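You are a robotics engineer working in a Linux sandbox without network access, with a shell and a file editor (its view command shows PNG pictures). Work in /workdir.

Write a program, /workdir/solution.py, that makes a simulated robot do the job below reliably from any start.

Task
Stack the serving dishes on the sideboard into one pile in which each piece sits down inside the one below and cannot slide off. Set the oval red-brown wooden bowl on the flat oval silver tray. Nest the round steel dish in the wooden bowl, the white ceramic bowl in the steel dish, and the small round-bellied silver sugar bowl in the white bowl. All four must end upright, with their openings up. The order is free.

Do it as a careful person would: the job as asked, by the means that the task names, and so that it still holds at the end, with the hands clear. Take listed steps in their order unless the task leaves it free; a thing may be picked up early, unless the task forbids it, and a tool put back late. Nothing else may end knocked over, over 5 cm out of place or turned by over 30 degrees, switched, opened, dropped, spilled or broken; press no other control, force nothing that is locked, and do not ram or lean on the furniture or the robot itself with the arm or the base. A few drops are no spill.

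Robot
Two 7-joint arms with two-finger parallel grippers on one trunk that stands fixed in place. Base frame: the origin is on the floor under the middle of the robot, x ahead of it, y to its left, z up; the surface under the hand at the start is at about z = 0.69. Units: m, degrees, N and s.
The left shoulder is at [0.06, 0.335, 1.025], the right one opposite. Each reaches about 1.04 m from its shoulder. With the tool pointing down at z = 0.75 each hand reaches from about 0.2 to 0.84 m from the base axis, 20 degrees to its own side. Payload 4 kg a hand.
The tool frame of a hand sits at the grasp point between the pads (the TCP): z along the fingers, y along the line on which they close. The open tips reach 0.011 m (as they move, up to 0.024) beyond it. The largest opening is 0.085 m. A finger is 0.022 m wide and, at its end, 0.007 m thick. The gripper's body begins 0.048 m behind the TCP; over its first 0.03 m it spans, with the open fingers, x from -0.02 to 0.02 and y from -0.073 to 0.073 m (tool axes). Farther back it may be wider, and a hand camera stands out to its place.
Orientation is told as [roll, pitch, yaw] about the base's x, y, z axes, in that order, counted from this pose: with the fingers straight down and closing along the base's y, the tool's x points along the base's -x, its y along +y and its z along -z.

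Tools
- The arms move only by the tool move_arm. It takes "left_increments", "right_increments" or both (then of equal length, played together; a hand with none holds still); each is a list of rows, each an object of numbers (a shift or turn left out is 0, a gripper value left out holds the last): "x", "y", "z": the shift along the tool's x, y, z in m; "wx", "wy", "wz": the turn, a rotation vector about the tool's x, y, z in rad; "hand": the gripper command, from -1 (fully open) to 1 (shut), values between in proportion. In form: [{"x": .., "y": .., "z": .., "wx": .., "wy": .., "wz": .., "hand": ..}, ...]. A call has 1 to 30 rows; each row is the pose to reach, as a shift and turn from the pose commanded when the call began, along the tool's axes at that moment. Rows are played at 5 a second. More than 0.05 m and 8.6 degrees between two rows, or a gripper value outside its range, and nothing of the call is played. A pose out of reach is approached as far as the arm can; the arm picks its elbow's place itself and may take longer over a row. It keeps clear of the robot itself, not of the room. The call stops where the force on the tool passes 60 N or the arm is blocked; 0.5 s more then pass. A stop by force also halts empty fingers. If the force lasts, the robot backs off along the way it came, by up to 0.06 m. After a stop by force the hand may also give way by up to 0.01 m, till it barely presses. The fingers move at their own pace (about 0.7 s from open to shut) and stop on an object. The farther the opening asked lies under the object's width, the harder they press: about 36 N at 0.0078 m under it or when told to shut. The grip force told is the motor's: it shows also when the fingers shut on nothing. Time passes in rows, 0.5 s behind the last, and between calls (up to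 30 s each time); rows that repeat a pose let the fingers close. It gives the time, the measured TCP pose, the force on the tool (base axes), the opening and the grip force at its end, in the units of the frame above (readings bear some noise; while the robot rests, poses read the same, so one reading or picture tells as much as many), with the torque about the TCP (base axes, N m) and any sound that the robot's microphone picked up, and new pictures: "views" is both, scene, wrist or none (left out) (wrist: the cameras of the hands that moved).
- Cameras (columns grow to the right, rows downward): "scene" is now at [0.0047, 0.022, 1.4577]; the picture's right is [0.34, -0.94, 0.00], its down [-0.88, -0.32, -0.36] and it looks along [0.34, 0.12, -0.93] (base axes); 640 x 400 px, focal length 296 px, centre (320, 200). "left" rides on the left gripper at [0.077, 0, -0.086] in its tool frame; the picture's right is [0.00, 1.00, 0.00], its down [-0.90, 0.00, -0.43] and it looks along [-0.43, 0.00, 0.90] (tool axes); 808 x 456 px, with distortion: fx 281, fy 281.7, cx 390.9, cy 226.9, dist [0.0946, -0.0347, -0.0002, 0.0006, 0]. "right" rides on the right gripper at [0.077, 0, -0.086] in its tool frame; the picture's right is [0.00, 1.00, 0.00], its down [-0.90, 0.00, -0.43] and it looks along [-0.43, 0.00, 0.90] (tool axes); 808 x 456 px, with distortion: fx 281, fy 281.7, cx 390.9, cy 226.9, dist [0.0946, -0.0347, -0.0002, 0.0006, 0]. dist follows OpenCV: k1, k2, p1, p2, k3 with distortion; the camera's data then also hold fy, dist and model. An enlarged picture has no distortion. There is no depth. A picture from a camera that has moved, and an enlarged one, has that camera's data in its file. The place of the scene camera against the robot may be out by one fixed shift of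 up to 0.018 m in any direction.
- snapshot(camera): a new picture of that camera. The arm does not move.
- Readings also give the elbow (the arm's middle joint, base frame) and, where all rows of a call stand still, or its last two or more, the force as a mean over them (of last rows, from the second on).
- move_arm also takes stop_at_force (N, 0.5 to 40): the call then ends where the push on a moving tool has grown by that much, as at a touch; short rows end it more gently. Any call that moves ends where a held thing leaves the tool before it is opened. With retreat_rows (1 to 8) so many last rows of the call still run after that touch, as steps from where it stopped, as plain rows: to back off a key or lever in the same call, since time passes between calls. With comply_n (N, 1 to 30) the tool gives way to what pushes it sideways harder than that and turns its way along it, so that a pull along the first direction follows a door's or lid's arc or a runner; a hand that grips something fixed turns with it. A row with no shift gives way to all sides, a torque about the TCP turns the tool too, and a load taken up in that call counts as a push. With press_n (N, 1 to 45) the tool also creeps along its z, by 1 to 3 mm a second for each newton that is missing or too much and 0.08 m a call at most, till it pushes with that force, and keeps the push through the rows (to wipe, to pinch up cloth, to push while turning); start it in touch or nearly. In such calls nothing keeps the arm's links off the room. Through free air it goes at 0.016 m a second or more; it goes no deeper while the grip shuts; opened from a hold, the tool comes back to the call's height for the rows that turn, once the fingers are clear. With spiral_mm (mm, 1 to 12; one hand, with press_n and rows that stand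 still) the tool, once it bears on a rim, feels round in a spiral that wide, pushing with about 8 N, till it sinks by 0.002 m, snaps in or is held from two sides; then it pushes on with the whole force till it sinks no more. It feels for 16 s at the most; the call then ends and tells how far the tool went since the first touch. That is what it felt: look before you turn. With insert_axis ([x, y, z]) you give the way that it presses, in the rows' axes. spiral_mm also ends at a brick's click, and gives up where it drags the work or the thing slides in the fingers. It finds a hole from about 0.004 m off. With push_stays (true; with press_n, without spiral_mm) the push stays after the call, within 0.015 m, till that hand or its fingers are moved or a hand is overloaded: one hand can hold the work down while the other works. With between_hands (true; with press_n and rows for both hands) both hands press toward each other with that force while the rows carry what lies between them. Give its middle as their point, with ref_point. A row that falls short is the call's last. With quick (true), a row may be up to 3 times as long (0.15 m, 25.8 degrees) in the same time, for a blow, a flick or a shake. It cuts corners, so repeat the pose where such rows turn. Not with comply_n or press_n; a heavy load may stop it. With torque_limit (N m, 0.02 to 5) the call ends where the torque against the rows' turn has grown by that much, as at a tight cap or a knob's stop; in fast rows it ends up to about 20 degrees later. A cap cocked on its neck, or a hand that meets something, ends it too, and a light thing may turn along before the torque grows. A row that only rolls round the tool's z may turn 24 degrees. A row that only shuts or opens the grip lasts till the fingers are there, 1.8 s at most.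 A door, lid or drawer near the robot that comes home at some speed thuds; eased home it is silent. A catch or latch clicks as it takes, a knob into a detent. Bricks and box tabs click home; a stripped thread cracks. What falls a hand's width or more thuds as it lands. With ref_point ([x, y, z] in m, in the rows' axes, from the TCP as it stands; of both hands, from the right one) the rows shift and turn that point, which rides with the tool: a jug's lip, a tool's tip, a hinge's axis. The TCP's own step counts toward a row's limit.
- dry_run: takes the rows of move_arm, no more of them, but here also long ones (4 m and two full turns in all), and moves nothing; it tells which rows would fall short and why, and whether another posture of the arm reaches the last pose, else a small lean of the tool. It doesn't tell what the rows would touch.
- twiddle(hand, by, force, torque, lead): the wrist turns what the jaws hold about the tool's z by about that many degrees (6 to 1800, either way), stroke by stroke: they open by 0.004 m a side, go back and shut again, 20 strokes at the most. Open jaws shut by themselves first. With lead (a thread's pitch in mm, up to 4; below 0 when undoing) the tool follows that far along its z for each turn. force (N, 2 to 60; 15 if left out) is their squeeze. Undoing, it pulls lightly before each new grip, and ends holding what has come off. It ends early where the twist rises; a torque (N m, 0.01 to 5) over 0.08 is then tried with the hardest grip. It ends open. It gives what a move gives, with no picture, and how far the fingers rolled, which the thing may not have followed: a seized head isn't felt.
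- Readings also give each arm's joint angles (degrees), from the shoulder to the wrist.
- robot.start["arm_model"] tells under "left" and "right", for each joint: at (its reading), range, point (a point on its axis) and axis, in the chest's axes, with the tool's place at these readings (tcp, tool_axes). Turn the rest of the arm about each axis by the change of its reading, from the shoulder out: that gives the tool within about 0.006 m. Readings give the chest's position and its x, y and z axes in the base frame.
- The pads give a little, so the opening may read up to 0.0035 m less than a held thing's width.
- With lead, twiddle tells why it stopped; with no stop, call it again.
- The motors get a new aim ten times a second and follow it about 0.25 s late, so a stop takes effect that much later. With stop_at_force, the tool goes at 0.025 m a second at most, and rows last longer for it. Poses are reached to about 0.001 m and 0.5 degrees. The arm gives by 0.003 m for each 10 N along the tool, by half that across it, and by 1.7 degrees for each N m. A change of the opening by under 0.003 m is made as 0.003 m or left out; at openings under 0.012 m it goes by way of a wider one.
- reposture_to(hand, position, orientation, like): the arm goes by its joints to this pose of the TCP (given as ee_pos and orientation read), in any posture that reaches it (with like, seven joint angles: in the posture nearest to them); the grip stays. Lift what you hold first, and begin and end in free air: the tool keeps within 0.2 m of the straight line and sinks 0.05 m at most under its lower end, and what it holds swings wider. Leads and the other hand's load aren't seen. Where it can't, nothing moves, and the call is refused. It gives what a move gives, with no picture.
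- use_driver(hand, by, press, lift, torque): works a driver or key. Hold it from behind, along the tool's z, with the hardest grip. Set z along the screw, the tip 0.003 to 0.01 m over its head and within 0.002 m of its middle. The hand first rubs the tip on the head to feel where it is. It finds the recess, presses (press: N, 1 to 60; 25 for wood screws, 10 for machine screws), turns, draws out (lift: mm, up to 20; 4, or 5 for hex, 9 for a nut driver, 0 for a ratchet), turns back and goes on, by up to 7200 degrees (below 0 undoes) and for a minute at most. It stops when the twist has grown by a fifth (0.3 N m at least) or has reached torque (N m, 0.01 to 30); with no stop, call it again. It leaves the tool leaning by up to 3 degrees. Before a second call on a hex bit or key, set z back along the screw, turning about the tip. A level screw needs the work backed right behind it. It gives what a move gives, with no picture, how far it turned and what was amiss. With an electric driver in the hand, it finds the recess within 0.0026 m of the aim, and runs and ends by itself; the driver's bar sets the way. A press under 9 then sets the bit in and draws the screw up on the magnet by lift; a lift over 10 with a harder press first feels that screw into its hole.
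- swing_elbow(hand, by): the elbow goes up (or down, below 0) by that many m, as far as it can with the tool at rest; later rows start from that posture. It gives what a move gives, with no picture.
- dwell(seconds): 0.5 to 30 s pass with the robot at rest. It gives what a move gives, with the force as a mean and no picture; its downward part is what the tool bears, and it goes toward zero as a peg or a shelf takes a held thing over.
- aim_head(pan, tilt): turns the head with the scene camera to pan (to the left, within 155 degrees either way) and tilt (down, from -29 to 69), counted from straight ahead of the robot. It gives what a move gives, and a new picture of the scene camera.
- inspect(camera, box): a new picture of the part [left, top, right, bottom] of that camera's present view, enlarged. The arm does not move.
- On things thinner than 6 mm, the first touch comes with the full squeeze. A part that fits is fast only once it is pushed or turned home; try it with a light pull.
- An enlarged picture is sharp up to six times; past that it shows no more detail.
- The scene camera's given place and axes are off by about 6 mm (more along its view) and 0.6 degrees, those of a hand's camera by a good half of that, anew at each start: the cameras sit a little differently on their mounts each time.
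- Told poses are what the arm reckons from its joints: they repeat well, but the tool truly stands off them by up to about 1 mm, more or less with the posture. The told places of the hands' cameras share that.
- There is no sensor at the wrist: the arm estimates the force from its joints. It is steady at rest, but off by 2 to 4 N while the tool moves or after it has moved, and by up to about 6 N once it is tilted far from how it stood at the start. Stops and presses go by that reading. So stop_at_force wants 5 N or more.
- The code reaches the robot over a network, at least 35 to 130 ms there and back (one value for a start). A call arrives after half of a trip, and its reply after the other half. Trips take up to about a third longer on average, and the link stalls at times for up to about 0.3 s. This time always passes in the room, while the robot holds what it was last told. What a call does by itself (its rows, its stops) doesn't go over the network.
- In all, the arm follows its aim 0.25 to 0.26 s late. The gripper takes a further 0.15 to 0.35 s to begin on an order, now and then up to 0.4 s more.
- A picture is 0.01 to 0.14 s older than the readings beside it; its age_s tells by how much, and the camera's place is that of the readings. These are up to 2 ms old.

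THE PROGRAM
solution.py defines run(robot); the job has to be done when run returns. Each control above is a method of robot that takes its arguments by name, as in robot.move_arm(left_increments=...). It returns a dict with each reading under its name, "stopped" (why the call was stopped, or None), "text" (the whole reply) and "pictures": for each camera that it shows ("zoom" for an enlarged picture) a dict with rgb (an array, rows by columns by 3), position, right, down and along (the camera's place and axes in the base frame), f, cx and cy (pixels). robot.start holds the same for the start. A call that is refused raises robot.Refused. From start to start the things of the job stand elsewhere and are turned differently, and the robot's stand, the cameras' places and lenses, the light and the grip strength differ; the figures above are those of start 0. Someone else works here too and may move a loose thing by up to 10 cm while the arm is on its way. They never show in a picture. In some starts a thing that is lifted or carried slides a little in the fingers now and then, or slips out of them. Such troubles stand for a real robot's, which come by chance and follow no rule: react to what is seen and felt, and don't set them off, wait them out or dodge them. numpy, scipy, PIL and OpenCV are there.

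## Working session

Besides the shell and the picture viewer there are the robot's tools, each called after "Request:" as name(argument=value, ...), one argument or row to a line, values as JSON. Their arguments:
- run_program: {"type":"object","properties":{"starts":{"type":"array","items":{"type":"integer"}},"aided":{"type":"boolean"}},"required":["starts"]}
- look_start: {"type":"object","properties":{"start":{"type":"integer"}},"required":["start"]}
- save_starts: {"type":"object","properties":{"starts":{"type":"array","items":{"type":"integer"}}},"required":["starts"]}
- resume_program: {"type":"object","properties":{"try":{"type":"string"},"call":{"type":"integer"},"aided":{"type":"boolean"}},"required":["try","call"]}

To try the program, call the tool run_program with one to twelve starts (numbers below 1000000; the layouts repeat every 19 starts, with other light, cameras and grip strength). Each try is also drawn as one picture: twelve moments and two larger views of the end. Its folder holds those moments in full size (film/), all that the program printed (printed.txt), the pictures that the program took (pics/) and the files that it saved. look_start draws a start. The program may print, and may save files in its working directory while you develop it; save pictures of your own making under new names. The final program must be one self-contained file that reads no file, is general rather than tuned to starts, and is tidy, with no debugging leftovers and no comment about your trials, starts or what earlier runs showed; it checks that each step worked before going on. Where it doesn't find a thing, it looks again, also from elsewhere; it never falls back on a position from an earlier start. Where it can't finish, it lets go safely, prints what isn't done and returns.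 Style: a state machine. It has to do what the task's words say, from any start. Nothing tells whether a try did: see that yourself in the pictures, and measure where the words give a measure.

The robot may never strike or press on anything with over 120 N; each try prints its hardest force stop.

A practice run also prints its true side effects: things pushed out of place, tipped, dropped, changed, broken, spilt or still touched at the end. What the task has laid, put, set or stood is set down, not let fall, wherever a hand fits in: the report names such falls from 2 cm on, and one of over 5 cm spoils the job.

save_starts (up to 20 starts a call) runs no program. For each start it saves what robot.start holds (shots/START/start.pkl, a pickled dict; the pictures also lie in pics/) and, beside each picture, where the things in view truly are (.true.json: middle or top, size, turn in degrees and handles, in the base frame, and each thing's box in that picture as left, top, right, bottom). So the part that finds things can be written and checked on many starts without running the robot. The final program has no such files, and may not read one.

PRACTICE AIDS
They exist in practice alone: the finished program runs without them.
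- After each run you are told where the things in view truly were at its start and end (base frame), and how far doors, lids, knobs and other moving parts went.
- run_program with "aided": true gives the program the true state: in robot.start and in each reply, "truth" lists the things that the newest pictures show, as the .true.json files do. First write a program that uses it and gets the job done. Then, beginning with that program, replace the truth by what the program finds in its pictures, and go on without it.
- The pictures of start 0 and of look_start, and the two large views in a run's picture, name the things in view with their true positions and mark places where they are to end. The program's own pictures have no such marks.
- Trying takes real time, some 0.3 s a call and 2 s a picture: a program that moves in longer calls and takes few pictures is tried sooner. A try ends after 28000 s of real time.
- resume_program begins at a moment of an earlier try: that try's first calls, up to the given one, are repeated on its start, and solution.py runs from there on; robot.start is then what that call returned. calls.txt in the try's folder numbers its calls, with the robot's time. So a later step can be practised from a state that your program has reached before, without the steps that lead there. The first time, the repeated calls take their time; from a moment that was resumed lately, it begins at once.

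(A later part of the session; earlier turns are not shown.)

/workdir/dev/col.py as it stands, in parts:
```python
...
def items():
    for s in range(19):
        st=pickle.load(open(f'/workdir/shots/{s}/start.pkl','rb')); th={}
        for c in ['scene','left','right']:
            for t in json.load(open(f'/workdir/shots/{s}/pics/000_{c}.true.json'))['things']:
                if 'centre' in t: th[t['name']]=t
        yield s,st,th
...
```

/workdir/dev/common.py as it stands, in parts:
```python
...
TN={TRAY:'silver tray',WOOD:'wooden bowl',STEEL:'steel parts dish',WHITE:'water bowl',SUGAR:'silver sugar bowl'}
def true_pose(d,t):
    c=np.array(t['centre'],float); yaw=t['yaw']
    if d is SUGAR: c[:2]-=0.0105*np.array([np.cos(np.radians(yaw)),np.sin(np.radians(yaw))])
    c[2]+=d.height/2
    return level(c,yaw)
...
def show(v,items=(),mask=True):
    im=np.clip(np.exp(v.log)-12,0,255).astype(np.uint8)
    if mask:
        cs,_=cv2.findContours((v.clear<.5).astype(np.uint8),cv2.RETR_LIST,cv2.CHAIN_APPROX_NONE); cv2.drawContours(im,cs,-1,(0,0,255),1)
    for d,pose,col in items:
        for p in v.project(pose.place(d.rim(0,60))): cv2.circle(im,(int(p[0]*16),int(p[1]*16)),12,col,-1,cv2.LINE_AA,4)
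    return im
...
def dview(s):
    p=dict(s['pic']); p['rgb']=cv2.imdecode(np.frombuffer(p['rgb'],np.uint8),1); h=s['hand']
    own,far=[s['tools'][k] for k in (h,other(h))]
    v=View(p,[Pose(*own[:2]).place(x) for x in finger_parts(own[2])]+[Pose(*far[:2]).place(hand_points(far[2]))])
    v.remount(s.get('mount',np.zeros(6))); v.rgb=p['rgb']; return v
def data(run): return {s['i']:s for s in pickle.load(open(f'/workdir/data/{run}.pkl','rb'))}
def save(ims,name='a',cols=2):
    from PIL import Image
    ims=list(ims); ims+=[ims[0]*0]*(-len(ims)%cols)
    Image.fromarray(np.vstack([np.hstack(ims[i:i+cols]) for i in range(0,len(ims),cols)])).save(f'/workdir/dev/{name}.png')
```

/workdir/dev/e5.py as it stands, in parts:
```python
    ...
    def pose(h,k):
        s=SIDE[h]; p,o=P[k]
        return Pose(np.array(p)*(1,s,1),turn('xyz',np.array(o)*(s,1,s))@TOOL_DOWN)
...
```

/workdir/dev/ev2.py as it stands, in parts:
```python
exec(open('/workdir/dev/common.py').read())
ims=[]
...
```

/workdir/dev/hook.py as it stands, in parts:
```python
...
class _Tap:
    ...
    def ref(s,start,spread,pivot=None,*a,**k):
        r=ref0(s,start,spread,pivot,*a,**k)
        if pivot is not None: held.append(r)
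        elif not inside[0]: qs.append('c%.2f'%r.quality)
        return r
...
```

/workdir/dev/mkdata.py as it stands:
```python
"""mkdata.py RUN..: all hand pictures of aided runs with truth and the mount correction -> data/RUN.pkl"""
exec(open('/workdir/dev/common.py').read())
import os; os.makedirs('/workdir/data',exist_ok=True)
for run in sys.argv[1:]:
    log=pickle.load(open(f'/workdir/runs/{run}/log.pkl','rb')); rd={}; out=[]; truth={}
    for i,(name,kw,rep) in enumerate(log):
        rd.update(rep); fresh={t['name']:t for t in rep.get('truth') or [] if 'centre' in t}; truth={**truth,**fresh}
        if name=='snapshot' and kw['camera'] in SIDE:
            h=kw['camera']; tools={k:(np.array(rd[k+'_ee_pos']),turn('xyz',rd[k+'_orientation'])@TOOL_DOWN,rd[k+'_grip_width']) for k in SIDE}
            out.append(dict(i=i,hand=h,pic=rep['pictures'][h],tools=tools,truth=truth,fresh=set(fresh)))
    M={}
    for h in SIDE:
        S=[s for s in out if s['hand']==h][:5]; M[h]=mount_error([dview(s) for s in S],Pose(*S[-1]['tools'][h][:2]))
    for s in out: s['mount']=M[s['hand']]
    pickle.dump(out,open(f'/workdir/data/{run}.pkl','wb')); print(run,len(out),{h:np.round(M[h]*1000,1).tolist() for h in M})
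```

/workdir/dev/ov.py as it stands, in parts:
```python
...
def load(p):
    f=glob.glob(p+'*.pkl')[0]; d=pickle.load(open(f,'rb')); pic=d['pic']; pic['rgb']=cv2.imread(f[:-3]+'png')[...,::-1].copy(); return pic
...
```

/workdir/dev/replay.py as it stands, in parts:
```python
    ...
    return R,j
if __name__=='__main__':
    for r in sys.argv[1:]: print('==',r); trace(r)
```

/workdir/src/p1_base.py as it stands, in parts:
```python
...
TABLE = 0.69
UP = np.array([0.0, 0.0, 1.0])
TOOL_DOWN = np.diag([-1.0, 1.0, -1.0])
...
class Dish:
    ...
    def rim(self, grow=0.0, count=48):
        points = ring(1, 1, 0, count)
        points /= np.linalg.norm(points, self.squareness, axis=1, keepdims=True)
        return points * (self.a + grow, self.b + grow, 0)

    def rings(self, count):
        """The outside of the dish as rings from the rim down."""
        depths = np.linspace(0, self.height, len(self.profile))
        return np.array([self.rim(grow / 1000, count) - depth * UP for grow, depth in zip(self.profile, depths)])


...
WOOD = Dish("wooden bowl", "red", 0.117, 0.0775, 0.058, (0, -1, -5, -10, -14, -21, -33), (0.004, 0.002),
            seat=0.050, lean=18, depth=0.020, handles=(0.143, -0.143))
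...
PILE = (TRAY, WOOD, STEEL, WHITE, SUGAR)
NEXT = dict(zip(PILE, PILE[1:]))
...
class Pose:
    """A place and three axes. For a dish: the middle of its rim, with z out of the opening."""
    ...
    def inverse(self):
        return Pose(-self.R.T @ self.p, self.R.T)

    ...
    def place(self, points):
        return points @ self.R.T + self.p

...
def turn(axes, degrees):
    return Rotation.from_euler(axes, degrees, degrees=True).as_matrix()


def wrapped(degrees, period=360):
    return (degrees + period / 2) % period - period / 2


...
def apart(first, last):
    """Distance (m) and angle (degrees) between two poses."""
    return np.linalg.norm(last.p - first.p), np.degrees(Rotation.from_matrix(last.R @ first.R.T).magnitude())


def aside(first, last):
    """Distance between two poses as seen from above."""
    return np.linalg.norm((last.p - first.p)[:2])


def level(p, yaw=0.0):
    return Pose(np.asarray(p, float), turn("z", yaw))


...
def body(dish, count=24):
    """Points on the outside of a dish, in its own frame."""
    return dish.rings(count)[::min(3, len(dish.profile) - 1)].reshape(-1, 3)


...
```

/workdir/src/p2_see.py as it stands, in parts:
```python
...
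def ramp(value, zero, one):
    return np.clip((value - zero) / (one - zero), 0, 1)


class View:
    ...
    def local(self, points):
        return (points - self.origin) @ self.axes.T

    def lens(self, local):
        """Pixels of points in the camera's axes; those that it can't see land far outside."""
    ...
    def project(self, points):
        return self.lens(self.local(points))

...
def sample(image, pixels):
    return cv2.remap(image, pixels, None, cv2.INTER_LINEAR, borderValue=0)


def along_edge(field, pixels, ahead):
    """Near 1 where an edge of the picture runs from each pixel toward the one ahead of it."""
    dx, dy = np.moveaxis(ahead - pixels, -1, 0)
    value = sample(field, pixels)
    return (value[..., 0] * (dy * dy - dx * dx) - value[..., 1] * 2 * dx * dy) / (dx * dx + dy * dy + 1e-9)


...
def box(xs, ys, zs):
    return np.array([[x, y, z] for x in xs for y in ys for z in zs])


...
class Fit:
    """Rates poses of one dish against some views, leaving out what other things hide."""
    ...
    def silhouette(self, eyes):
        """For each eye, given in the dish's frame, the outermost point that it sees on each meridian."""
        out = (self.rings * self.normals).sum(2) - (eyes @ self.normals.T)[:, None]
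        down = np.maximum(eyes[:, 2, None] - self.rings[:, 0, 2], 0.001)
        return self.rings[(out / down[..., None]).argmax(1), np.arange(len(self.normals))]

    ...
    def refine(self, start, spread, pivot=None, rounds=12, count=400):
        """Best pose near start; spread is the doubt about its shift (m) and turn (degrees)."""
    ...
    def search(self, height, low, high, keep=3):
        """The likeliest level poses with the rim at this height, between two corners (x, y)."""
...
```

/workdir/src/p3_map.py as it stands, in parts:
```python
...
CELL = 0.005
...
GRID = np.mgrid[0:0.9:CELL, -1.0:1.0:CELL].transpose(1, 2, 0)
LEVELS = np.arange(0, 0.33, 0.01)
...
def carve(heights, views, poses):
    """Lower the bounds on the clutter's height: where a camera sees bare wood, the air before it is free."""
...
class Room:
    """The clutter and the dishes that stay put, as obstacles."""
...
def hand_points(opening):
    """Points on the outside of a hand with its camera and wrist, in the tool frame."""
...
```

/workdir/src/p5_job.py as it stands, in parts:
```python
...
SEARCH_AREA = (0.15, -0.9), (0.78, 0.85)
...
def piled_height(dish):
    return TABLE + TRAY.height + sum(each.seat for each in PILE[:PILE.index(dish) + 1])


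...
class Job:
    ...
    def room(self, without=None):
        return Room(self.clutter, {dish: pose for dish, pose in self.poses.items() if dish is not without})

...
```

```bash
cd /workdir; python - <<'E'
import pickle,numpy as np
for run,hi in (('010_start26',200),('010_start37',150)):
  log=pickle.load(open(f'runs/{run}/log.pkl','rb')); print(run)
  for i,(n,kw,rep) in enumerate(log[:hi]):
    if n=='reposture_to' and kw['hand']=='right' or n=='move_arm' and 'right_increments' in kw and len(kw['right_increments'])>8:
        print(i,n[:4],np.round(rep['right_ee_pos'],2).tolist(),np.round(rep['right_orientation']).astype(int).tolist(),np.round(rep['right_joint angles']).astype(int).tolist())
E
```

```text
010_start26
4 repo [0.42, -0.3, 1.1] [0, 6, 0] [-44, 28, -78, 83, 24, 96, 148]
17 move [0.3, -0.3, 1.05] [0, -12, -10] [-92, 29, -134, 120, 31, 75, 119]
19 move [0.4, -0.55, 1.08] [15, 8, -50] [-88, 47, -96, 81, 32, 94, 128]
23 move [0.31, -0.3, 1.09] [0, 20, 180] [-143, 24, -162, 119, 15, 66, -23]
28 move [0.4, -0.24, 0.81] [-18, 0, -114] [-26, 50, -52, 107, 30, 57, 26]
30 move [0.39, -0.24, 0.77] [-18, 1, -112] [-24, 52, -48, 111, 34, 50, 25]
31 move [0.41, -0.25, 0.85] [-18, 0, -113] [-28, 46, -54, 103, 27, 63, 31]
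34 move [0.31, -0.3, 1.09] [0, 20, 180] [-73, -38, -32, 118, -33, 81, 45]
42 move [0.25, -0.14, 0.81] [18, 0, -125] [51, 28, -20, 138, 54, 33, -64]
44 move [0.26, -0.14, 0.75] [18, 0, -125] [58, 38, -8, 140, 76, 23, -84]
50 move [0.26, 0.02, 0.78] [20, 0, -116] [60, 42, -23, 112, 52, 47, -57]
53 move [0.26, 0.21, 0.78] [19, 1, -108] [67, 57, -26, 76, 47, 64, -37]
56 move [0.26, 0.21, 0.76] [19, -1, -102] [66, 58, -26, 78, 49, 60, -33]
58 move [0.23, 0.22, 0.84] [19, -1, -102] [67, 52, -30, 75, 45, 69, -31]
61 move [0.31, -0.3, 1.09] [0, 20, -180] [14, -23, 2, 119, 5, 65, -14]
69 move [0.41, -0.52, 0.79] [-13, 0, -75] [-2, 42, 31, 106, -16, 47, 145]
71 move [0.39, -0.53, 0.73] [-13, 0, -75] [-5, 48, 28, 110, -20, 37, 149]
77 move [0.37, -0.23, 0.76] [-18, 0, -127] [29, 42, 32, 119, -46, 48, 90]
80 move [0.33, -0.07, 0.81] [-20, 2, -156] [50, 33, 32, 125, -61, 43, 54]
83 move [0.33, 0.11, 0.81] [-21, 1, 180] [74, 40, 34, 112, -69, 36, 9]
86 move [0.33, 0.11, 0.76] [-22, 1, 180] [69, 45, 27, 114, -82, 31, 23]
88 move [0.33, 0.08, 0.83] [-21, 1, 180] [72, 35, 34, 116, -66, 36, 10]
91 move [0.31, -0.3, 1.09] [0, 20, 180] [81, -34, 30, 120, 33, 79, -57]
99 move [0.52, -0.47, 0.81] [8, 0, -150] [124, -62, 106, 105, 74, 71, -13]
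101 move [0.52, -0.48, 0.75] [8, 0, -150] [125, -68, 111, 106, 81, 67, -17]
107 move [0.35, -0.22, 0.78] [13, 1, -150] [165, -59, 108, 136, 81, 69, -83]
110 move [0.35, -0.15, 0.78] [13, 1, -150] [175, -78, 92, 127, 82, 94, -91]
113 move [0.35, -0.14, 0.78] [13, 1, -150] [175, -76, 94, 126, 81, 91, -91]
116 move [0.35, -0.14, 0.78] [13, 1, -150] [175, -76, 94, 126, 81, 91, -90]
119 move [0.35, -0.14, 0.78] [13, 1, -151] [176, -76, 94, 126, 82, 91, -91]
122 move [0.39, -0.33, 0.78] [13, 1, -151] [140, -76, 91, 137, 87, 91, -68]
125 move [0.52, -0.48, 0.78] [13, 1, -150] [123, -80, 92, 111, 94, 89, -24]
130 move [0.51, -0.46, 0.83] [13, 1, -150] [123, -75, 87, 112, 87, 92, -25]
133 move [0.31, -0.3, 1.09] [0, 20, -180] [103, -41, 33, 119, 40, 92, -73]
141 move [0.55, -0.45, 0.86] [-7, 1, -12] [131, -74, 87, 91, 77, 100, 125]
144 move [0.56, -0.46, 0.75] [-8, 0, 0] [130, -84, 93, 94, 90, 92, 136]
150 move [0.39, -0.21, 0.77] [-14, 1, 6] [162, -78, 93, 122, 79, 95, 83]
153 move [0.37, -0.13, 0.78] [-14, 0, 10] [175, -78, 94, 117, 78, 95, 79]
156 move [0.37, -0.13, 0.78] [-14, 1, 10] [176, -78, 94, 116, 78, 95, 80]
159 move [0.37, -0.13, 0.78] [-13, 1, 10] [175, -78, 93, 116, 78, 95, 80]
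162 move [0.37, -0.13, 0.78] [-13, 1, 10] [175, -78, 93, 116, 78, 95, 80]
165 move [0.42, -0.33, 0.78] [-14, 0, 7] [143, -79, 92, 124, 84, 96, 100]
168 move [0.57, -0.46, 0.78] [-14, 1, 0] [134, -81, 94, 94, 90, 96, 133]
173 move [0.57, -0.45, 0.83] [-14, 1, 0] [136, -76, 90, 92, 85, 100, 133]
176 move [0.36, -0.33, 1.06] [-2, 16, -147] [67, -25, 55, 116, 13, 64, 18]
177 move [0.31, -0.3, 1.09] [0, 20, -179] [42, -25, 16, 119, 16, 68, -29]
185 move [0.52, -0.47, 0.81] [8, 0, -150] [12, 41, 38, 105, -31, 38, 71]
187 move [0.52, -0.47, 0.75] [8, 0, -150] [7, 47, 32, 106, -34, 30, 74]
193 move [0.35, -0.22, 0.78] [13, 0, -150] [64, 39, 44, 134, -40, 20, 41]
196 move [0.31, 0.06, 0.84] [13, 1, -150] [93, 47, 49, 95, -25, 58, -9]
199 move [0.29, 0.25, 0.84] [13, 1, -150] [88, 64, 46, 49, -28, 85, -27]
010_start37
4 repo [0.42, -0.3, 1.1] [0, 6, 0] [-44, 28, -78, 83, 24, 96, 148]
17 move [0.3, -0.3, 1.05] [0, -12, -10] [-92, 29, -134, 120, 31, 76, 119]
19 move [0.4, -0.55, 1.08] [15, 8, -50] [-88, 47, -96, 81, 32, 94, 128]
23 move [0.31, -0.3, 1.09] [0, 20, -180] [-142, 24, -162, 119, 15, 66, -23]
28 move [0.3, -0.12, 0.81] [18, 0, -89] [-108, -26, -152, 140, 15, 4, 28]
30 move [0.32, -0.12, 0.75] [18, 0, -89] [-114, -39, -155, 140, 16, -9, 28]
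36 move [0.32, 0.1, 0.78] [19, 1, -89] [-100, -43, -159, 104, 6, 26, 20]
39 move [0.28, 0.25, 0.79] [18, 0, -76] [-92, -54, -156, 77, -5, 43, 33]
42 move [0.27, 0.26, 0.76] [19, -1, -81] [-90, -59, -155, 74, -5, 43, 25]
44 move [0.24, 0.26, 0.83] [19, -1, -81] [-91, -51, -160, 73, 4, 52, 19]
47 move [0.31, -0.3, 1.09] [0, 20, -180] [-95, 33, -143, 118, 35, 78, -54]
55 move [0.43, -0.43, 0.79] [-13, 0, -135] [-61, 76, -84, 104, 64, 83, 5]
57 move [0.42, -0.42, 0.73] [-13, 0, -135] [-60, 80, -79, 108, 71, 77, 1]
63 move [0.4, -0.2, 0.76] [-20, 0, -153] [-38, 76, -79, 117, 68, 59, -44]
66 move [0.36, 0.03, 0.81] [-21, 0, -173] [-5, 65, -76, 112, 71, 49, -94]
69 move [0.35, 0.2, 0.82] [-21, -3, 175] [22, 66, -70, 90, 70, 51, -110]
72 move [0.34, 0.21, 0.76] [-21, -2, 175] [24, 71, -65, 90, 76, 47, -114]
74 move [0.34, 0.18, 0.84] [-20, -2, 175] [19, 64, -71, 92, 68, 52, -111]
77 move [0.31, -0.3, 1.09] [0, 20, -180] [-62, 48, -144, 118, 47, 100, -82]
85 move [0.46, -0.5, 0.81] [-8, 0, -45] [-58, 77, -90, 101, 78, 96, 91]
87 move [0.46, -0.5, 0.75] [-8, 0, -45] [-58, 82, -86, 103, 83, 92, 91]
93 move [0.44, -0.18, 0.78] [-13, 0, -102] [-23, 77, -82, 101, 65, 80, 5]
96 move [0.36, 0.05, 0.84] [-14, 1, -145] [3, 65, -79, 99, 60, 64, -59]
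99 move [0.36, 0.21, 0.84] [-14, 0, -170] [27, 66, -69, 77, 60, 64, -86]
102 move [0.36, 0.21, 0.8] [-14, 0, -170] [27, 69, -67, 79, 63, 59, -87]
104 move [0.36, 0.19, 0.88] [-14, 0, -170] [24, 62, -72, 78, 58, 66, -84]
107 move [0.31, -0.3, 1.09] [0, 20, 180] [-65, 45, -144, 118, 45, 97, -80]
```

```bash
cd /workdir; ls data; cat > dev/crop.py <<'E'
"""crop.py DISH RUN:i,j ... crops round a dish"""
exec(open('/workdir/dev/common.py').read())
d=globals()[sys.argv[1]]; ims=[]
for a in sys.argv[2:]:
    run,idx=a.split(':'); D=data(run)
    for i in map(int,idx.split(',')):
        i=max(k for k in D if k<=i); s=D[i]; v=dview(s); P=true_pose(d,s['truth'][TN[d]])
        px=v.project(P.place(body(d))); c=px.mean(0); r=np.ptp(px,axis=0).max()*0.75; k=130/r
        M=np.array([[k,0,130-k*c[0]],[0,k,130-k*c[1]]]); im=cv2.warpAffine(v.rgb,M,(260,260),flags=cv2.INTER_CUBIC)
        for p in v.project(P.place(d.rim(0,16))): q=M@[*p,1]; cv2.circle(im,(int(q[0]),int(q[1])),1,(0,255,0),-1)
        cv2.putText(im,f'{run[-2:]} {i} q{Fit(d,[v]).refine(P,(.002,.002,.001,0,0,0),rounds=6,count=120).quality:.2f}',(3,12),0,0.45,(0,255,255),1); ims.append(im)
save(ims,cols=6)
E
python dev/crop.py SUGAR 010_start26:414,416,418,422,426,428,430,432,434,436 010_start19:131,136,137,111,6,8 010_start37:142,143,147,148,80,81,6,8
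```

```text
007_start19.pkl
008_start19.pkl
008_start37.pkl
009_start19.pkl
009_start26.pkl
009_start30.pkl
009_start37.pkl
010_start19.pkl
010_start26.pkl
010_start37.pkl
```

View /workdir/dev/a.png

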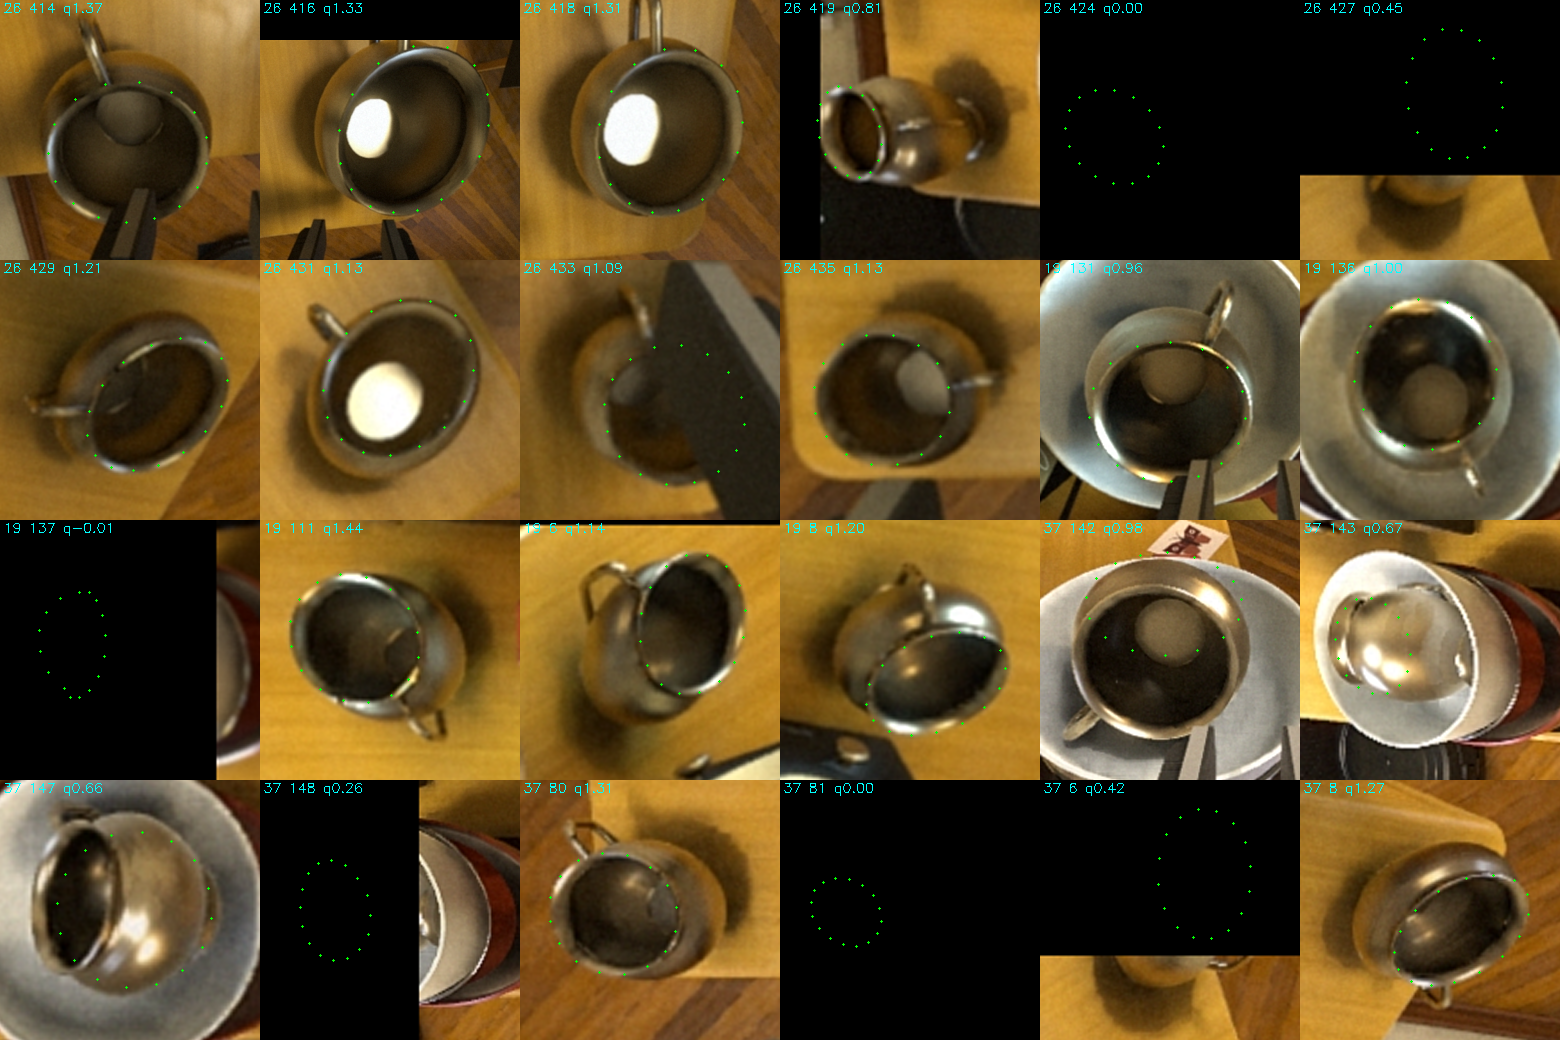

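```bash
cd /workdir; cat dev/ev1.py; python - <<'E'
import pickle
for r in ('005_start20','006_start19'):
    log=pickle.load(open(f'/workdir/runs/{r}/log.pkl','rb'))
    print(r,len(log),[ (n[:4],list(rep['pictures'])) for n,kw,rep in log[:26] if rep['pictures']], bool(log[0][2].get('truth')))
E
nproc; free -g | head -2; df -h /workdir | tail -1
```

```text
"""level + free fits from the truth for groups of consecutive pictures"""
exec(open('/workdir/dev/common.py').read())
from collections import defaultdict
res=defaultdict(list)
for run in sys.argv[1:]:
    D=data(run); ks=sorted(D); groups=[]
    for k in ks[10:]:
        if groups and k==groups[-1][-1]+1: groups[-1].append(k)
        else: groups.append([k])
    done=set()
    for g in groups:
        s=D[g[-1]]; tr=s['truth']; vs=None
        P={d:true_pose(d,tr[TN[d]]) for d in PILE}
        for d in PILE:
            if not any(TN[d] in D[k]['fresh'] for k in g): continue
            t=tr[TN[d]]; tp=P[d]; key=(d,tuple(np.round(tp.p,2)),tuple(np.round(np.concatenate([D[k]['tools'][D[k]['hand']][0] for k in g]),2)),tuple(np.round(P[NEXT.get(d,d)].p,1)))
            if key in done: continue
            done.add(key)
            hs=[h for h in (TABLE+d.height,piled_height(d)) if abs(tp.p[2]-h)<0.004]
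            if not hs or t['tilt']>4: continue
            up=[u for u in PILE[PILE.index(d)+1:] if aside(P[u],tp)<0.04]
            kind=('piled' if tp.p[2]>TABLE+d.height+0.002 else 'free')+'+%d'%len(up)
            vs=vs or [dview(D[k]) for k in g]
            for col in ([None,'shaded'] if d is TRAY and up else [None]):
                f=Fit(d,vs,[P[u].place(body(u)) for u in PILE[PILE.index(d)+1:]],col); st=tp.shifted(np.array([.003,-.002,0]))
                a=f.refine(st,(0.005,0.005,0,0,0,4),rounds=9,count=200)
                if a.seen<0.5: continue
                b=f.refine(a.pose,(0.005,0.005,0.004,4,4,4))
                res[d.name,kind,col].append((a.quality,aside(a.pose,tp)*1e3,b.quality-a.quality,b.pose.tilt,abs(b.pose.p[2]-tp.p[2])*1e3,run,g[-1]))
for k in sorted(res,key=str):
    r=np.array([x[:5] for x in res[k]]); w=res[k][r[:,0].argmin()]
    print('%-12s %-8s %-6s n%3d'%(*k,len(r)),'q min/10/med %.2f %.2f %.2f'%tuple(np.percentile(r[:,0],[0,10,50])),'| err med/90/max %.1f %.1f %.1f'%tuple(np.percentile(r[:,1],[50,90,100])),'| free gain 90/max %.2f %.2f'%tuple(np.percentile(r[:,2],[90,100])),'tilt %.0f %.0f'%tuple(np.percentile(r[:,3],[90,100])),'dz %.0f %.0f'%tuple(np.percentile(r[:,4],[90,100])),w[5][4:],w[6])
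2
               total        used        free      shared  buff/cache   available
Mem:               3           0           3           0           0           3
/dev/vda        252G  4.1G   78G   6% /Traceback (most recent call last):
  File "<stdin>", line 3, in <module>
FileNotFoundError: [Errno 2] No such file or directory: '/workdir/runs/005_start20/log.pkl'
```

```bash
cd /workdir; ls runs/005_start20 runs/006_start19; ls runs/005_start20/pics | head -8; ls runs/*/log.pkl; ls shots/0 shots/0/pics; ls dev
```

```text
runs/005_start20:
calls.txt
film
film.png
pics
printed.txt
solution.py
v01_surveyL.pkl
v01_surveyL.png
v02_surveyR.pkl
v02_surveyR.png
v03_scene.pkl
v03_scene.png

runs/006_start19:
calls.txt
film
film.png
log.pkl
pics
printed.txt
solution.py
000_left.json
000_left.png
000_right.json
000_right.png
000_scene.json
000_scene.png
006_left.json
006_left.png
runs/006_start19/log.pkl
runs/006_start26/log.pkl
runs/006_start30/log.pkl
runs/006_start37/log.pkl
runs/007_start19/log.pkl
runs/008_start19/log.pkl
runs/008_start37/log.pkl
runs/009_start19/log.pkl
runs/009_start26/log.pkl
runs/009_start30/log.pkl
runs/009_start37/log.pkl
runs/010_start19/log.pkl
runs/010_start26/log.pkl
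runs/010_start37/log.pkl
shots/0:
pics
start.pkl

shots/0/pics:
000_left.json
000_left.png
000_left.true.json
000_right.json
000_right.png
000_right.true.json
000_scene.json
000_scene.png
000_scene.true.json
a.png
b.png
build.sh
calls.py
col.py
col2.py
common.py
crop.py
e1.py
e2.py
e3.py
e4.py
e5.py
ev1.py
ev2.py
fit1.py
fit2.pkl
fit2.py
fit3.py
fit4.py
fit5.py
fit6.py
fit7.py
fit8.py
hook.py
lib0.py
m0.png
m12.png
m18.png
m6.png
mkdata.py
mont.py
ov.py
replay.py
sum.py
t10.py
t11.py
t2.py
t3.py
t4.py
t5.py
t6.py
t7.py
t8.py
t9.py
tp.py
truth19.pkl
```

```bash
cd /workdir; python dev/mkdata.py 006_start19 006_start26 006_start30 006_start37 >/dev/null 2>&1; cat > dev/feat.py <<'E'
"""features of true and false candidates"""
exec(open('/workdir/dev/common.py').read())
cv2.setNumThreads(1)
NAMES='sil rim line c_sil c_mid c_out c_rim dark_rim dark_out t_sil t_out t_rim lip'.split()
def prep(v):
    g=cv2.GaussianBlur(v.log[...,1],(0,0),1.0); ref=np.average(g,weights=v.colours['table']*v.clear+1e-3)
    v.colours['dark']=ramp(g-ref,-0.25,-0.7).astype(np.float32); v.grey=v.log.mean(2); return v
def feats(f,pose):
    p,R=pose.p[None],pose.R[None]; F=np.zeros(len(NAMES)); seen=0
    for view,clear in zip(f.views,f.clear):
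        origins, axes = view.local(p)[:, None], (view.axes @ R).transpose(0, 2, 1)
        pixels=lambda pts: view.lens(pts@axes+origins)
        on_edge=lambda px,ahead:(along_edge(view.edges[0],px,ahead)*sample(clear,px)).mean()
        def on_ring(pts): px=pixels(pts); return on_edge(px,px+np.roll(px,1,1)-np.roll(px,-1,1))
        def col(pts,c=f.colour): px=pixels(pts); return ((sample(view.colours[c],px)-0.5)*sample(clear,px)).mean()
        o=f.silhouette(((view.origin-p)[:,None]@R)[:,0]); opx=pixels(o); seen+=sample(clear,opx).mean(); n=f.normals; rim=f.rings[0]
        a,b=pixels(rim-0.002*n),pixels(rim-0.010*n)
        lip=(np.clip((sample(view.grey,a)-sample(view.grey,b))/0.3,-1,1)*sample(clear,a)*sample(clear,b)).mean()
        F+=[on_edge(opx,pixels(o+0.002*np.cross(UP,n))),on_ring(rim),on_ring(f.line),col(o-.007*n),col(.5*rim),col(o+.007*n),col(rim-.01*n),col(rim-.011*n,'dark'),col(o+.007*n,'dark'),col(o-.007*n,'table'),col(o+.007*n,'table'),col(rim-.01*n,'table'),lip]
    return F/max(seen,.3),seen
def groups(run):
    D=data(run); ks=sorted(D); G=[ks[:10]]
    for k in ks[10:]:
        if k==G[-1][-1]+1 and len(G)>1: G[-1].append(k)
        else: G.append([k])
    return D,G
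if __name__=='__main__':
  out=[]; rng=np.random.default_rng(0)
  for run in sys.argv[2:]:
    D,G=groups(run); done=set()
    for g in G:
        s=D[g[-1]]; tr=s['truth']; vs=None
        if any(TN[d] not in tr for d in PILE): continue
        P={d:true_pose(d,tr[TN[d]]) for d in PILE}
        for d in PILE:
            if not any(TN[d] in D[k]['fresh'] for k in g): continue
            t=tr[TN[d]]; tp=P[d]; key=(d,tuple(np.round(tp.p,2)),tuple(np.round(np.concatenate([D[k]['tools'][D[k]['hand']][0] for k in g]),1)),tuple(np.round(P[NEXT.get(d,d)].p,1)))
            if key in done: continue
            done.add(key)
            hs=[h for h in (TABLE+d.height,piled_height(d)) if abs(tp.p[2]-h)<0.004]
            if not hs or t['tilt']>4: continue
            up=[u for u in PILE[PILE.index(d)+1:] if aside(P[u],tp)<0.04]
            kind=('piled' if tp.p[2]>TABLE+d.height+0.002 else 'free')+'+%d'%len(up)
            vs=vs or [prep(dview(D[k])) for k in g]
            f=Fit(d,vs,[P[u].place(body(u)) for u in PILE[PILE.index(d)+1:]]); ref=lambda st:f.refine(st,(0.005,0.005,0,0,0,4),rounds=6,count=120)
            a=f.refine(tp,(0.002,0.002,0.001,0,0,1),rounds=6,count=120)
            if a.seen<0.4: continue
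            out.append((d.name,kind,1,*feats(f,a.pose),run,g[-1],0))
            if up: continue
            st=f.search(TABLE+d.height,*(SEARCH_AREA if len(g)>5 else (tp.p[:2]-.16,tp.p[:2]+.16)),keep=3)
            st+=[level([*(tp.p[:2]+rng.normal(0,.02,2)),h],tp.yaw+rng.normal(0,15)) for h in {TABLE+d.height,piled_height(d)}]
            for x in st:
                b=ref(x); dist=apart(b.pose,tp)[0]
                if b.seen>0.3 and (dist>0.012 or d.oval and abs(wrapped(b.pose.yaw-tp.yaw,180))>12): out.append((d.name,kind,0,*feats(f,b.pose),run,g[-1],dist))
    pickle.dump(out,open(f'/workdir/dev/{sys.argv[1]}.pkl','wb'))
E
export OMP_NUM_THREADS=1 OPENBLAS_NUM_THREADS=1; time (python dev/feat.py fa 010_start26 009_start30 008_start19 006_start37 009_start19 & python dev/feat.py fb 010_start37 010_start19 009_start26 009_start37 008_start37 006_start30; wait)
```

```text
real	4m21.317s
user	7m48.205s
sys	0m1.705s
```

```bash
cd /workdir; cat > dev/feat2.py <<'E'
import pickle,numpy as np
from scipy.optimize import minimize
N='sil rim line c_sil c_mid c_out c_rim dark_rim dark_out t_sil t_out t_rim lip'.split()
R=pickle.load(open('dev/fa.pkl','rb'))+pickle.load(open('dev/fb.pkl','rb'))
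W0=np.array([.7,.35,.35,.7,.3,-.5]+[0]*7)
print(' '*26,' '.join('%5s'%n[:5] for n in N))
for d in dict.fromkeys(r[0] for r in R):
    for kind,y in sorted({(r[1] if r[2] else 'false',r[2]) for r in R if r[0]==d}):
        X=np.array([r[3] for r in R if r[0]==d and r[2]==y and (not y or r[1]==kind)])
        print('%-12s %-8s n%3d'%(d,kind,len(X)),' '.join('%5.2f'%x for x in np.median(X,0)),'| q',np.round(np.percentile(X@W0,[0,5,50] if y else [50,95,100]),2))
    S=[r for r in R if r[0]==d and r[1].endswith('0')]; X=np.array([r[3] for r in S]); y=np.array([r[2] for r in S])*2-1; s=np.minimum([r[4] for r in S],1.5)
    f=lambda w:(s*np.maximum(0,0.25-y*(X@w[:-1]-w[-1]))**2).mean()+0.001*(w[:-1]**2).sum()
    w=minimize(f,np.r_[W0,.8]).x; q=X@w[:-1]-w[-1]
    print('%-26s'%'   fitted',' '.join('%5.2f'%x for x in w[:-1]),'| b%.2f'%w[-1],np.round(np.percentile(q[y>0],[0,5,50]),2),np.round(np.percentile(q[y<0],[50,95,100]),2))
E
python dev/feat2.py
```

```text
                             sil   rim  line c_sil c_mid c_out c_rim dark_ dark_ t_sil t_out t_rim   lip
silver tray  false    n103  0.27  0.27  0.26  0.22  0.47 -0.11  0.26 -0.37 -0.41 -0.25  0.10 -0.28 -0.09 | q [0.73 0.93 1.1 ]
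silver tray  free+0   n 45  0.67  0.68  0.64  0.50  0.50 -0.49  0.50 -0.50 -0.49 -0.50  0.47 -0.50 -0.18 | q [1.14 1.44 1.61]
silver tray  free+1   n 51  0.56  0.57  0.55  0.00  0.00 -0.48 -0.01  0.15 -0.36 -0.38  0.42 -0.38  0.22 | q [0.67 0.72 0.98]
silver tray  free+2   n 30  0.52  0.52  0.47 -0.10  0.00 -0.52 -0.15  0.29 -0.25 -0.43  0.43 -0.42  0.38 | q [0.58 0.64 0.85]
silver tray  free+3   n 24  0.50  0.54  0.52 -0.03  0.00 -0.51 -0.05  0.26 -0.26 -0.42  0.43 -0.43  0.39 | q [0.76 0.79 0.92]
silver tray  free+4   n 14  0.51  0.53  0.52  0.02  0.00 -0.53 -0.01  0.25 -0.21 -0.34  0.35 -0.31  0.30 | q [0.71 0.73 0.95]
   fitted                   0.30  0.36  0.35  0.09 -0.00 -0.19  0.20  0.01 -0.16 -0.14  0.22 -0.24 -0.06 | b0.91 [0.16 0.22 0.33] [-0.37 -0.23 -0.15]
wooden bowl  false    n321  0.26  0.25  0.20  0.12  0.42 -0.18  0.16  0.01 -0.13 -0.25 -0.05 -0.27  0.10 | q [0.65 0.94 1.21]
wooden bowl  free+0   n 30  0.59  0.60  0.44  0.44  0.41 -0.40  0.48  0.33 -0.29 -0.48  0.27 -0.50  0.68 | q [1.03 1.27 1.36]
wooden bowl  piled+0  n 77  0.59  0.60  0.45  0.46  0.33 -0.31  0.48  0.28 -0.18 -0.50  0.03 -0.50  0.66 | q [0.54 1.03 1.36]
wooden bowl  piled+1  n 80  0.54  0.51  0.36  0.24  0.00 -0.35  0.18  0.20 -0.19 -0.41  0.05 -0.37  0.41 | q [0.41 0.73 1.02]
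wooden bowl  piled+2  n 36  0.54  0.53  0.36  0.19  0.00 -0.33  0.12  0.23 -0.06 -0.40 -0.04 -0.36  0.30 | q [0.66 0.78 0.99]
wooden bowl  piled+3  n 18  0.59  0.55  0.24  0.18  0.00 -0.37  0.14  0.31 -0.12 -0.40  0.06 -0.36  0.26 | q [0.83 0.85 1.01]
   fitted                   0.29  0.57  0.24  0.12 -0.30  0.00  0.31  0.01  0.08 -0.30  0.14 -0.13  0.28 | b0.76 [-0.21  0.1   0.35] [-0.43 -0.17  0.09]
steel dish   false    n623  0.22  0.19  0.16  0.20  0.50 -0.07  0.22 -0.30 -0.25 -0.43 -0.17 -0.43 -0.01 | q [0.55 1.16 1.46]
steel dish   free+0   n 91  0.61  0.67  0.46  0.42  0.49 -0.41  0.50 -0.44 -0.38 -0.42  0.37 -0.50  0.27 | q [-0.01  0.61  1.43]
steel dish   piled+0  n 79  0.65  0.71  0.43  0.39  0.50 -0.35  0.50 -0.49  0.13 -0.50 -0.25 -0.50  0.16 | q [0.82 0.96 1.42]
steel dish   piled+1  n 27  0.49  0.51  0.42  0.06  0.00 -0.38  0.00  0.00  0.18 -0.43 -0.33  0.00  0.00 | q [0.33 0.47 0.85]
steel dish   piled+2  n  5  0.52  0.34  0.52 -0.19  0.00 -0.47  0.00  0.00  0.19 -0.36 -0.44  0.00  0.00 | q [0.45 0.5  0.85]
   fitted                   0.31  0.94  0.40 -0.25 -0.40  0.06  0.10 -0.04  0.29  0.12  0.33 -0.23  0.12 | b0.57 [-0.31 -0.03  0.28] [-0.49 -0.12  0.16]
white bowl   false    n485  0.21  0.16  0.15  0.05  0.40 -0.12  0.11 -0.42 -0.33 -0.39 -0.25 -0.35 -0.07 | q [0.45 0.99 1.46]
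white bowl   free+0   n 99  0.79  0.62  0.32  0.44  0.50 -0.42  0.45 -0.49 -0.36 -0.50  0.08 -0.49  0.24 | q [0.25 0.41 1.57]
white bowl   piled+0  n 40  0.75  0.69  0.22  0.42  0.50 -0.49  0.49 -0.50  0.11 -0.50 -0.18 -0.50  0.02 | q [0.5  0.75 1.47]
white bowl   piled+1  n 15  0.74  0.64  0.28  0.26  0.06 -0.48  0.32 -0.46  0.12 -0.50 -0.18 -0.46  0.65 | q [0.77 1.03 1.27]
   fitted                   0.58  0.29 -0.11 -0.13 -0.02 -0.44  0.29  0.04  0.07 -0.32 -0.08  0.43  0.32 | b0.53 [-0.1  -0.03  0.27] [-0.4  -0.15  0.16]
sugar bowl   false    n520  0.21  0.16  0.13  0.37  0.49  0.08  0.48 -0.20 -0.36 -0.39 -0.12 -0.47 -0.02 | q [0.61 0.99 1.11]
sugar bowl   free+0   n180  0.53  0.48  0.66  0.49  0.48 -0.23  0.47  0.19 -0.46 -0.49  0.25 -0.47  0.56 | q [0.12 0.62 1.33]
sugar bowl   piled+0  n 10  0.47  0.44  0.62  0.50  0.40  0.50  0.37  0.28 -0.49 -0.50 -0.50 -0.49  0.58 | q [0.53 0.64 0.93]
   fitted                   0.96  0.07  0.76 -0.01 -0.29  0.06 -0.14 -0.17  0.19 -0.25  0.01  0.14  0.07 | b0.54 [-0.37 -0.07  0.26] [-0.36 -0.08  0.14]
```

```bash
cd /workdir; grep -E "HELD|GRIP" runs/010_start19/trace.txt | cut -c1-90 | head -16; python - <<'E'
exec(open('/workdir/dev/common.py').read())
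# true depth of the fingertips under the rim, through each carry
for run in sorted(glob.glob('/workdir/runs/0*/log.pkl'))[4:]:
    log=pickle.load(open(run,'rb')); rd={}; cur=None; line=[]
    for i,(n,kw,rep) in enumerate(log):
        rd.update(rep)
        if n!='move_arm': continue
        h=next(k for k in kw if k.endswith('increments')).split('_')[0]
        if rd[h+'_grip_force']>8 and rd[h+'_grip_width']<0.08:
            tool=Pose(np.array(rd[h+'_ee_pos']),turn('xyz',rd[h+'_orientation'])@TOOL_DOWN)
            c=[(np.linalg.norm(tool.p-np.array(t['centre'])-0.025*UP)-d.b,d,t) for t in rep.get('truth') or [] for d in PILE[1:] if t['name']==TN[d] and 'centre' in t]
            if not c: continue
            if cur is None: cur=min(c,key=lambda x:abs(x[0]))[1]; line.append('\n   '+cur.name[:5]+'@%d'%i)
            for _,d,t in c:
                if d is cur: line.append('%d,%d,%d'%tuple(np.round(1000*tool.inverse().place(np.array(t['centre'])))))
        elif rd['left_grip_force']<8 and rd['right_grip_force']<8: cur=None
    if '010' in run or '009' in run: print(run[14:25],' '.join(line))
E
```

```text
 33  81s GRIP   w0.0060 Fz-0
 36  85s CARRY  HELD 1.11,1.28,1.28/1.2 e4,-1,-1 t1/1 y-1 lean-19 pitch-1 deep18 | tray 1.
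 39  89s CARRY  HELD 1.26,1.33,1.39/1.2 e0,-1,0 t5/4 y-3 lean-20 pitch4 deep14 | tray 1.44
 41  89s CARRY  HELD 1.47,1.51,1.52/1.2 e1,1,0 t1/1 y-1 lean-20 pitch4 deep13 | tray 1.55/
 61 132s GRIP   w0.0032 Fz-2
 64 137s CARRY  HELD 0.83,1.12,1.10/1.5 e1,2,1 t8/8 lean-21 pitch1 deep21 | wood 1.37/1.0 
 67 142s CARRY  HELD 1.16,1.21,1.24/1.5 e-1,4,1 t1/2 lean-21 pitch1 deep22 | wood 1.02/1.4
 70 146s CARRY  HELD 1.17,1.25,1.25/1.5 e0,3,1 t0/1 lean-21 pitch0 deep22 | wood 1.33/1.4 
 72 146s CARRY  HELD 1.31,1.34,1.41/1.5 e0,1,1 t1/1 lean-20 pitch0 deep21 | wood 1.21/0.9 
 91 186s GRIP   w0.0028 Fz-2
 94 192s CARRY  HELD 1.36,1.36,1.29/1.0 e2,-2,1 t5/5 lean-13 pitch-0 deep19 | steel 1.59/1
 97 197s CARRY  HELD 1.61,1.76,1.77/1.4 e2,-2,1 t1/2 lean-14 pitch-1 deep11 | steel 1.57/1
100 201s CARRY  HELD 1.60,1.60,1.64/1.5 e3,-1,0 t0/1 lean-14 pitch-1 deep10 | steel 1.45/1
102 201s CARRY  HELD 1.57,1.58,1.58/1.5 e4,-1,-2 t1/0 lean-14 pitch-1 deep9 | steel 1.35/0
122 243s GRIP   w0.0092 Fz-4
125 248s CARRY  HELD 0.85,0.97,1.02/1.0 e-2,1,1 t5/0 y-0 lean7 pitch-1 deep22 | white 1.23
009_start19 
   woode@32 2,63,53 3,61,54 2,61,55 3,61,55 3,61,56 4,61,55 
   steel@60 -3,-63,42 -4,-61,47 -5,-61,49 -4,-60,49 -5,-61,48 -5,-61,49 
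   white@90 2,67,32 2,68,31 2,66,32 1,67,31 2,66,31 2,66,31 
   sugar@121 11,4,41 
   sugar@125 -76,16,134 
   sugar@141 12,9,40 12,10,39 10,10,41 10,10,42 10,11,41 10,10,42 10,10,42 10,11,42 10,10,42 7,11,43
009_start26 
   woode@32 1,-63,54 1,-61,57 2,-62,57 3,-62,57 2,-62,57 
   steel@77 -1,64,41 0,61,46 0,61,47 0,61,47 1,61,47 0,61,47 -1,61,47 -1,61,46 -1,61,46 0,61,47 0,61,47 0,61,47 0,61,47
009_start30 
   woode@43 5,63,53 6,62,57 6,61,56 6,61,56 5,61,57 5,61,56 
   steel@71 -1,-64,41 0,-61,48 -1,-61,49 -1,-61,49 -2,-61,49 -1,-61,49 
   white@101 0,70,48 -1,66,55 -1,66,54 -1,66,54 -1,66,55 -2,66,54 -1,66,54 
   sugar@134 3,8,42 2,8,42 2,9,42 1,9,42
009_start37 
   woode@32 2,63,52 2,62,54 2,61,55 2,61,65 2,61,65 2,61,65 2,61,65 2,61,65 2,60,65 
   steel@67 -1,-62,41 -3,-59,47 -3,-60,48 -3,-61,48 -4,-61,48 -4,-62,48 
   steel@97 -1,-63,43 -1,-61,47 -1,-60,47 -1,-60,52 -1,-61,52 
   steel@125 0,64,41 0,62,47 0,61,48 0,62,47 0,62,47 
   woode@153 1,-59,58 1,-54,84 -5,-126,142 -12,-304,178 -11,-320,132 
   steel@181 -1,63,41 -1,61,47 -2,61,47 -1,62,46 -1,62,46 
   woode@209 0,-60,58 1,-55,83 1,-291,183 1,-315,128 
   steel@233 0,-63,42 0,-60,48 1,-60,48 0,-61,50 0,-60,50 
   woode@313 0,65,60 -1,59,84 59,299,176 57,316,140 
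   woode@338 3,62,54 3,61,56 3,61,56 3,61,56 3,61,56 3,61,56 3,61,56 3,61,55 3,61,56 3,62,56 
   woode@378 4,-61,45 4,-61,47 3,-61,52 3,-61,55 2,-61,55 3,-61,55 3,-61,54 2,-62,55 2,-61,55 2,-62,55 
   woode@421 3,63,52 4,61,56 3,60,55 2,61,55 3,62,56 4,62,55 3,62,59 
   steel@455 2,64,43 2,61,48 2,62,48 3,61,48 3,61,48 
   white@509 -3,69,48 -3,66,53 -2,67,55 -2,66,55 -2,66,54 -2,67,54 -3,66,54 -2,66,54 
   white@543 3,-69,47 3,-63,69 3,-55,79 3,-47,85 3,-49,85 
   sugar@570 9,-1,41 9,-1,41
010_start19 
   woode@32 13,64,56 13,64,57 10,63,64 10,64,65 10,63,64 10,64,63 
   steel@60 -4,-63,42 -5,-61,47 -5,-60,47 -5,-61,47 -5,-61,47 -5,-61,48 
   white@90 -2,68,48 -3,67,51 -2,66,60 -2,66,60 -2,65,60 -2,66,59 
   sugar@121 9,-34,37 9,-33,37 9,-33,39 9,-34,39
010_start26 
   woode@46 -14,64,57 -13,64,58 -13,64,58 -13,64,58 -13,63,58 
   steel@73 2,-64,41 2,-62,47 2,-60,47 2,-60,47 2,-59,48 3,-60,47 
   white@103 4,69,47 3,65,52 3,66,52 3,66,52 4,66,52 3,66,52 4,66,52 3,66,52 4,66,51 4,66,51 
   white@146 5,-69,45 6,-66,52 5,-66,52 6,-66,52 5,-66,52 6,-66,52 5,-66,52 6,-66,52 6,-66,52 5,-65,52 
   white@189 3,68,47 3,66,51 3,66,52 5,67,52 5,67,52 5,68,51 
   white@220 -1,74,47 -1,65,64 -1,64,66 -2,64,66 -2,65,66 
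   white@249 -4,69,46 -4,67,51 -3,66,52 -4,67,52 -3,66,52 
   white@322 -4,67,33 -4,67,33 -5,66,33 -5,66,33 -5,66,34 
   white@381 0,69,46 0,66,51 0,67,51 0,66,51 1,66,52 0,66,52 0,66,50
010_start37 
   woode@32 13,64,57 13,64,57 14,64,58 13,64,57 13,63,58 
   steel@59 -2,-62,40 -3,-60,47 -2,-61,48 -3,-61,49 -3,-61,48 -3,-62,47 
   white@89 0,-68,46 0,-66,51 1,-65,51 1,-66,51 0,-67,51 1,-67,51 
   sugar@119 -5,-49,34 -4,-49,36 -4,-48,35 -4,-48,36 -4,-47,36 -4,-48,35 -4,-48,35 -4,-48,35 -4,-48,35
```

```bash
cd /workdir; cat > dev/t12.py <<'E'
exec(open('/workdir/dev/common.py').read())
D=data('010_start26'); ks=sorted(D)[:10]; vs=[dview(D[k]) for k in ks]
tr=D[ks[-1]]['truth']; P={d:true_pose(d,tr[TN[d]]) for d in PILE}
cl=np.full(GRID.shape[:2],LEVELS[-1],np.float32); carve(cl,vs,P); room=Room(cl,{d:p for d,p in P.items() if d is not WOOD})
im=cv2.applyColorMap((room.heights/0.33*255).astype(np.uint8),cv2.COLORMAP_VIRIDIS); k=5; im=cv2.resize(im,None,fx=k,fy=k,interpolation=0)
def px(p): return (int((p[1]+1)/CELL*k+k/2),int(p[0]/CELL*k+k/2))
for n,t in tr.items():
    if t.get('size') and t.get('yaw') is not None:
        c=level(t['centre'],t['yaw']).place(box((-.5,.5),(-.5,.5),(0,))[[0,1,3,2]]*t['size']); cv2.polylines(im,[np.array([px(p) for p in c])],True,(255,255,255),1)
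tool=Pose(np.array([0.388,-0.235,0.762]),turn('xyz',(-18,0,-114))@TOOL_DOWN)
for p in tool.place(hand_points(0.036)): cv2.circle(im,px(p),3,(255,0,0) if p[2]<0.9 else (200,200,200),-1)
im=im[150:700,300:1500][::-1,::-1]
a=show(dview(D[29]),mask=False); a=cv2.copyMakeBorder(a,0,0,0,1200-808,0)
save([np.vstack([im[...,::-1],a])],cols=1)
E
python dev/t12.py
```

```text
(no output)
```

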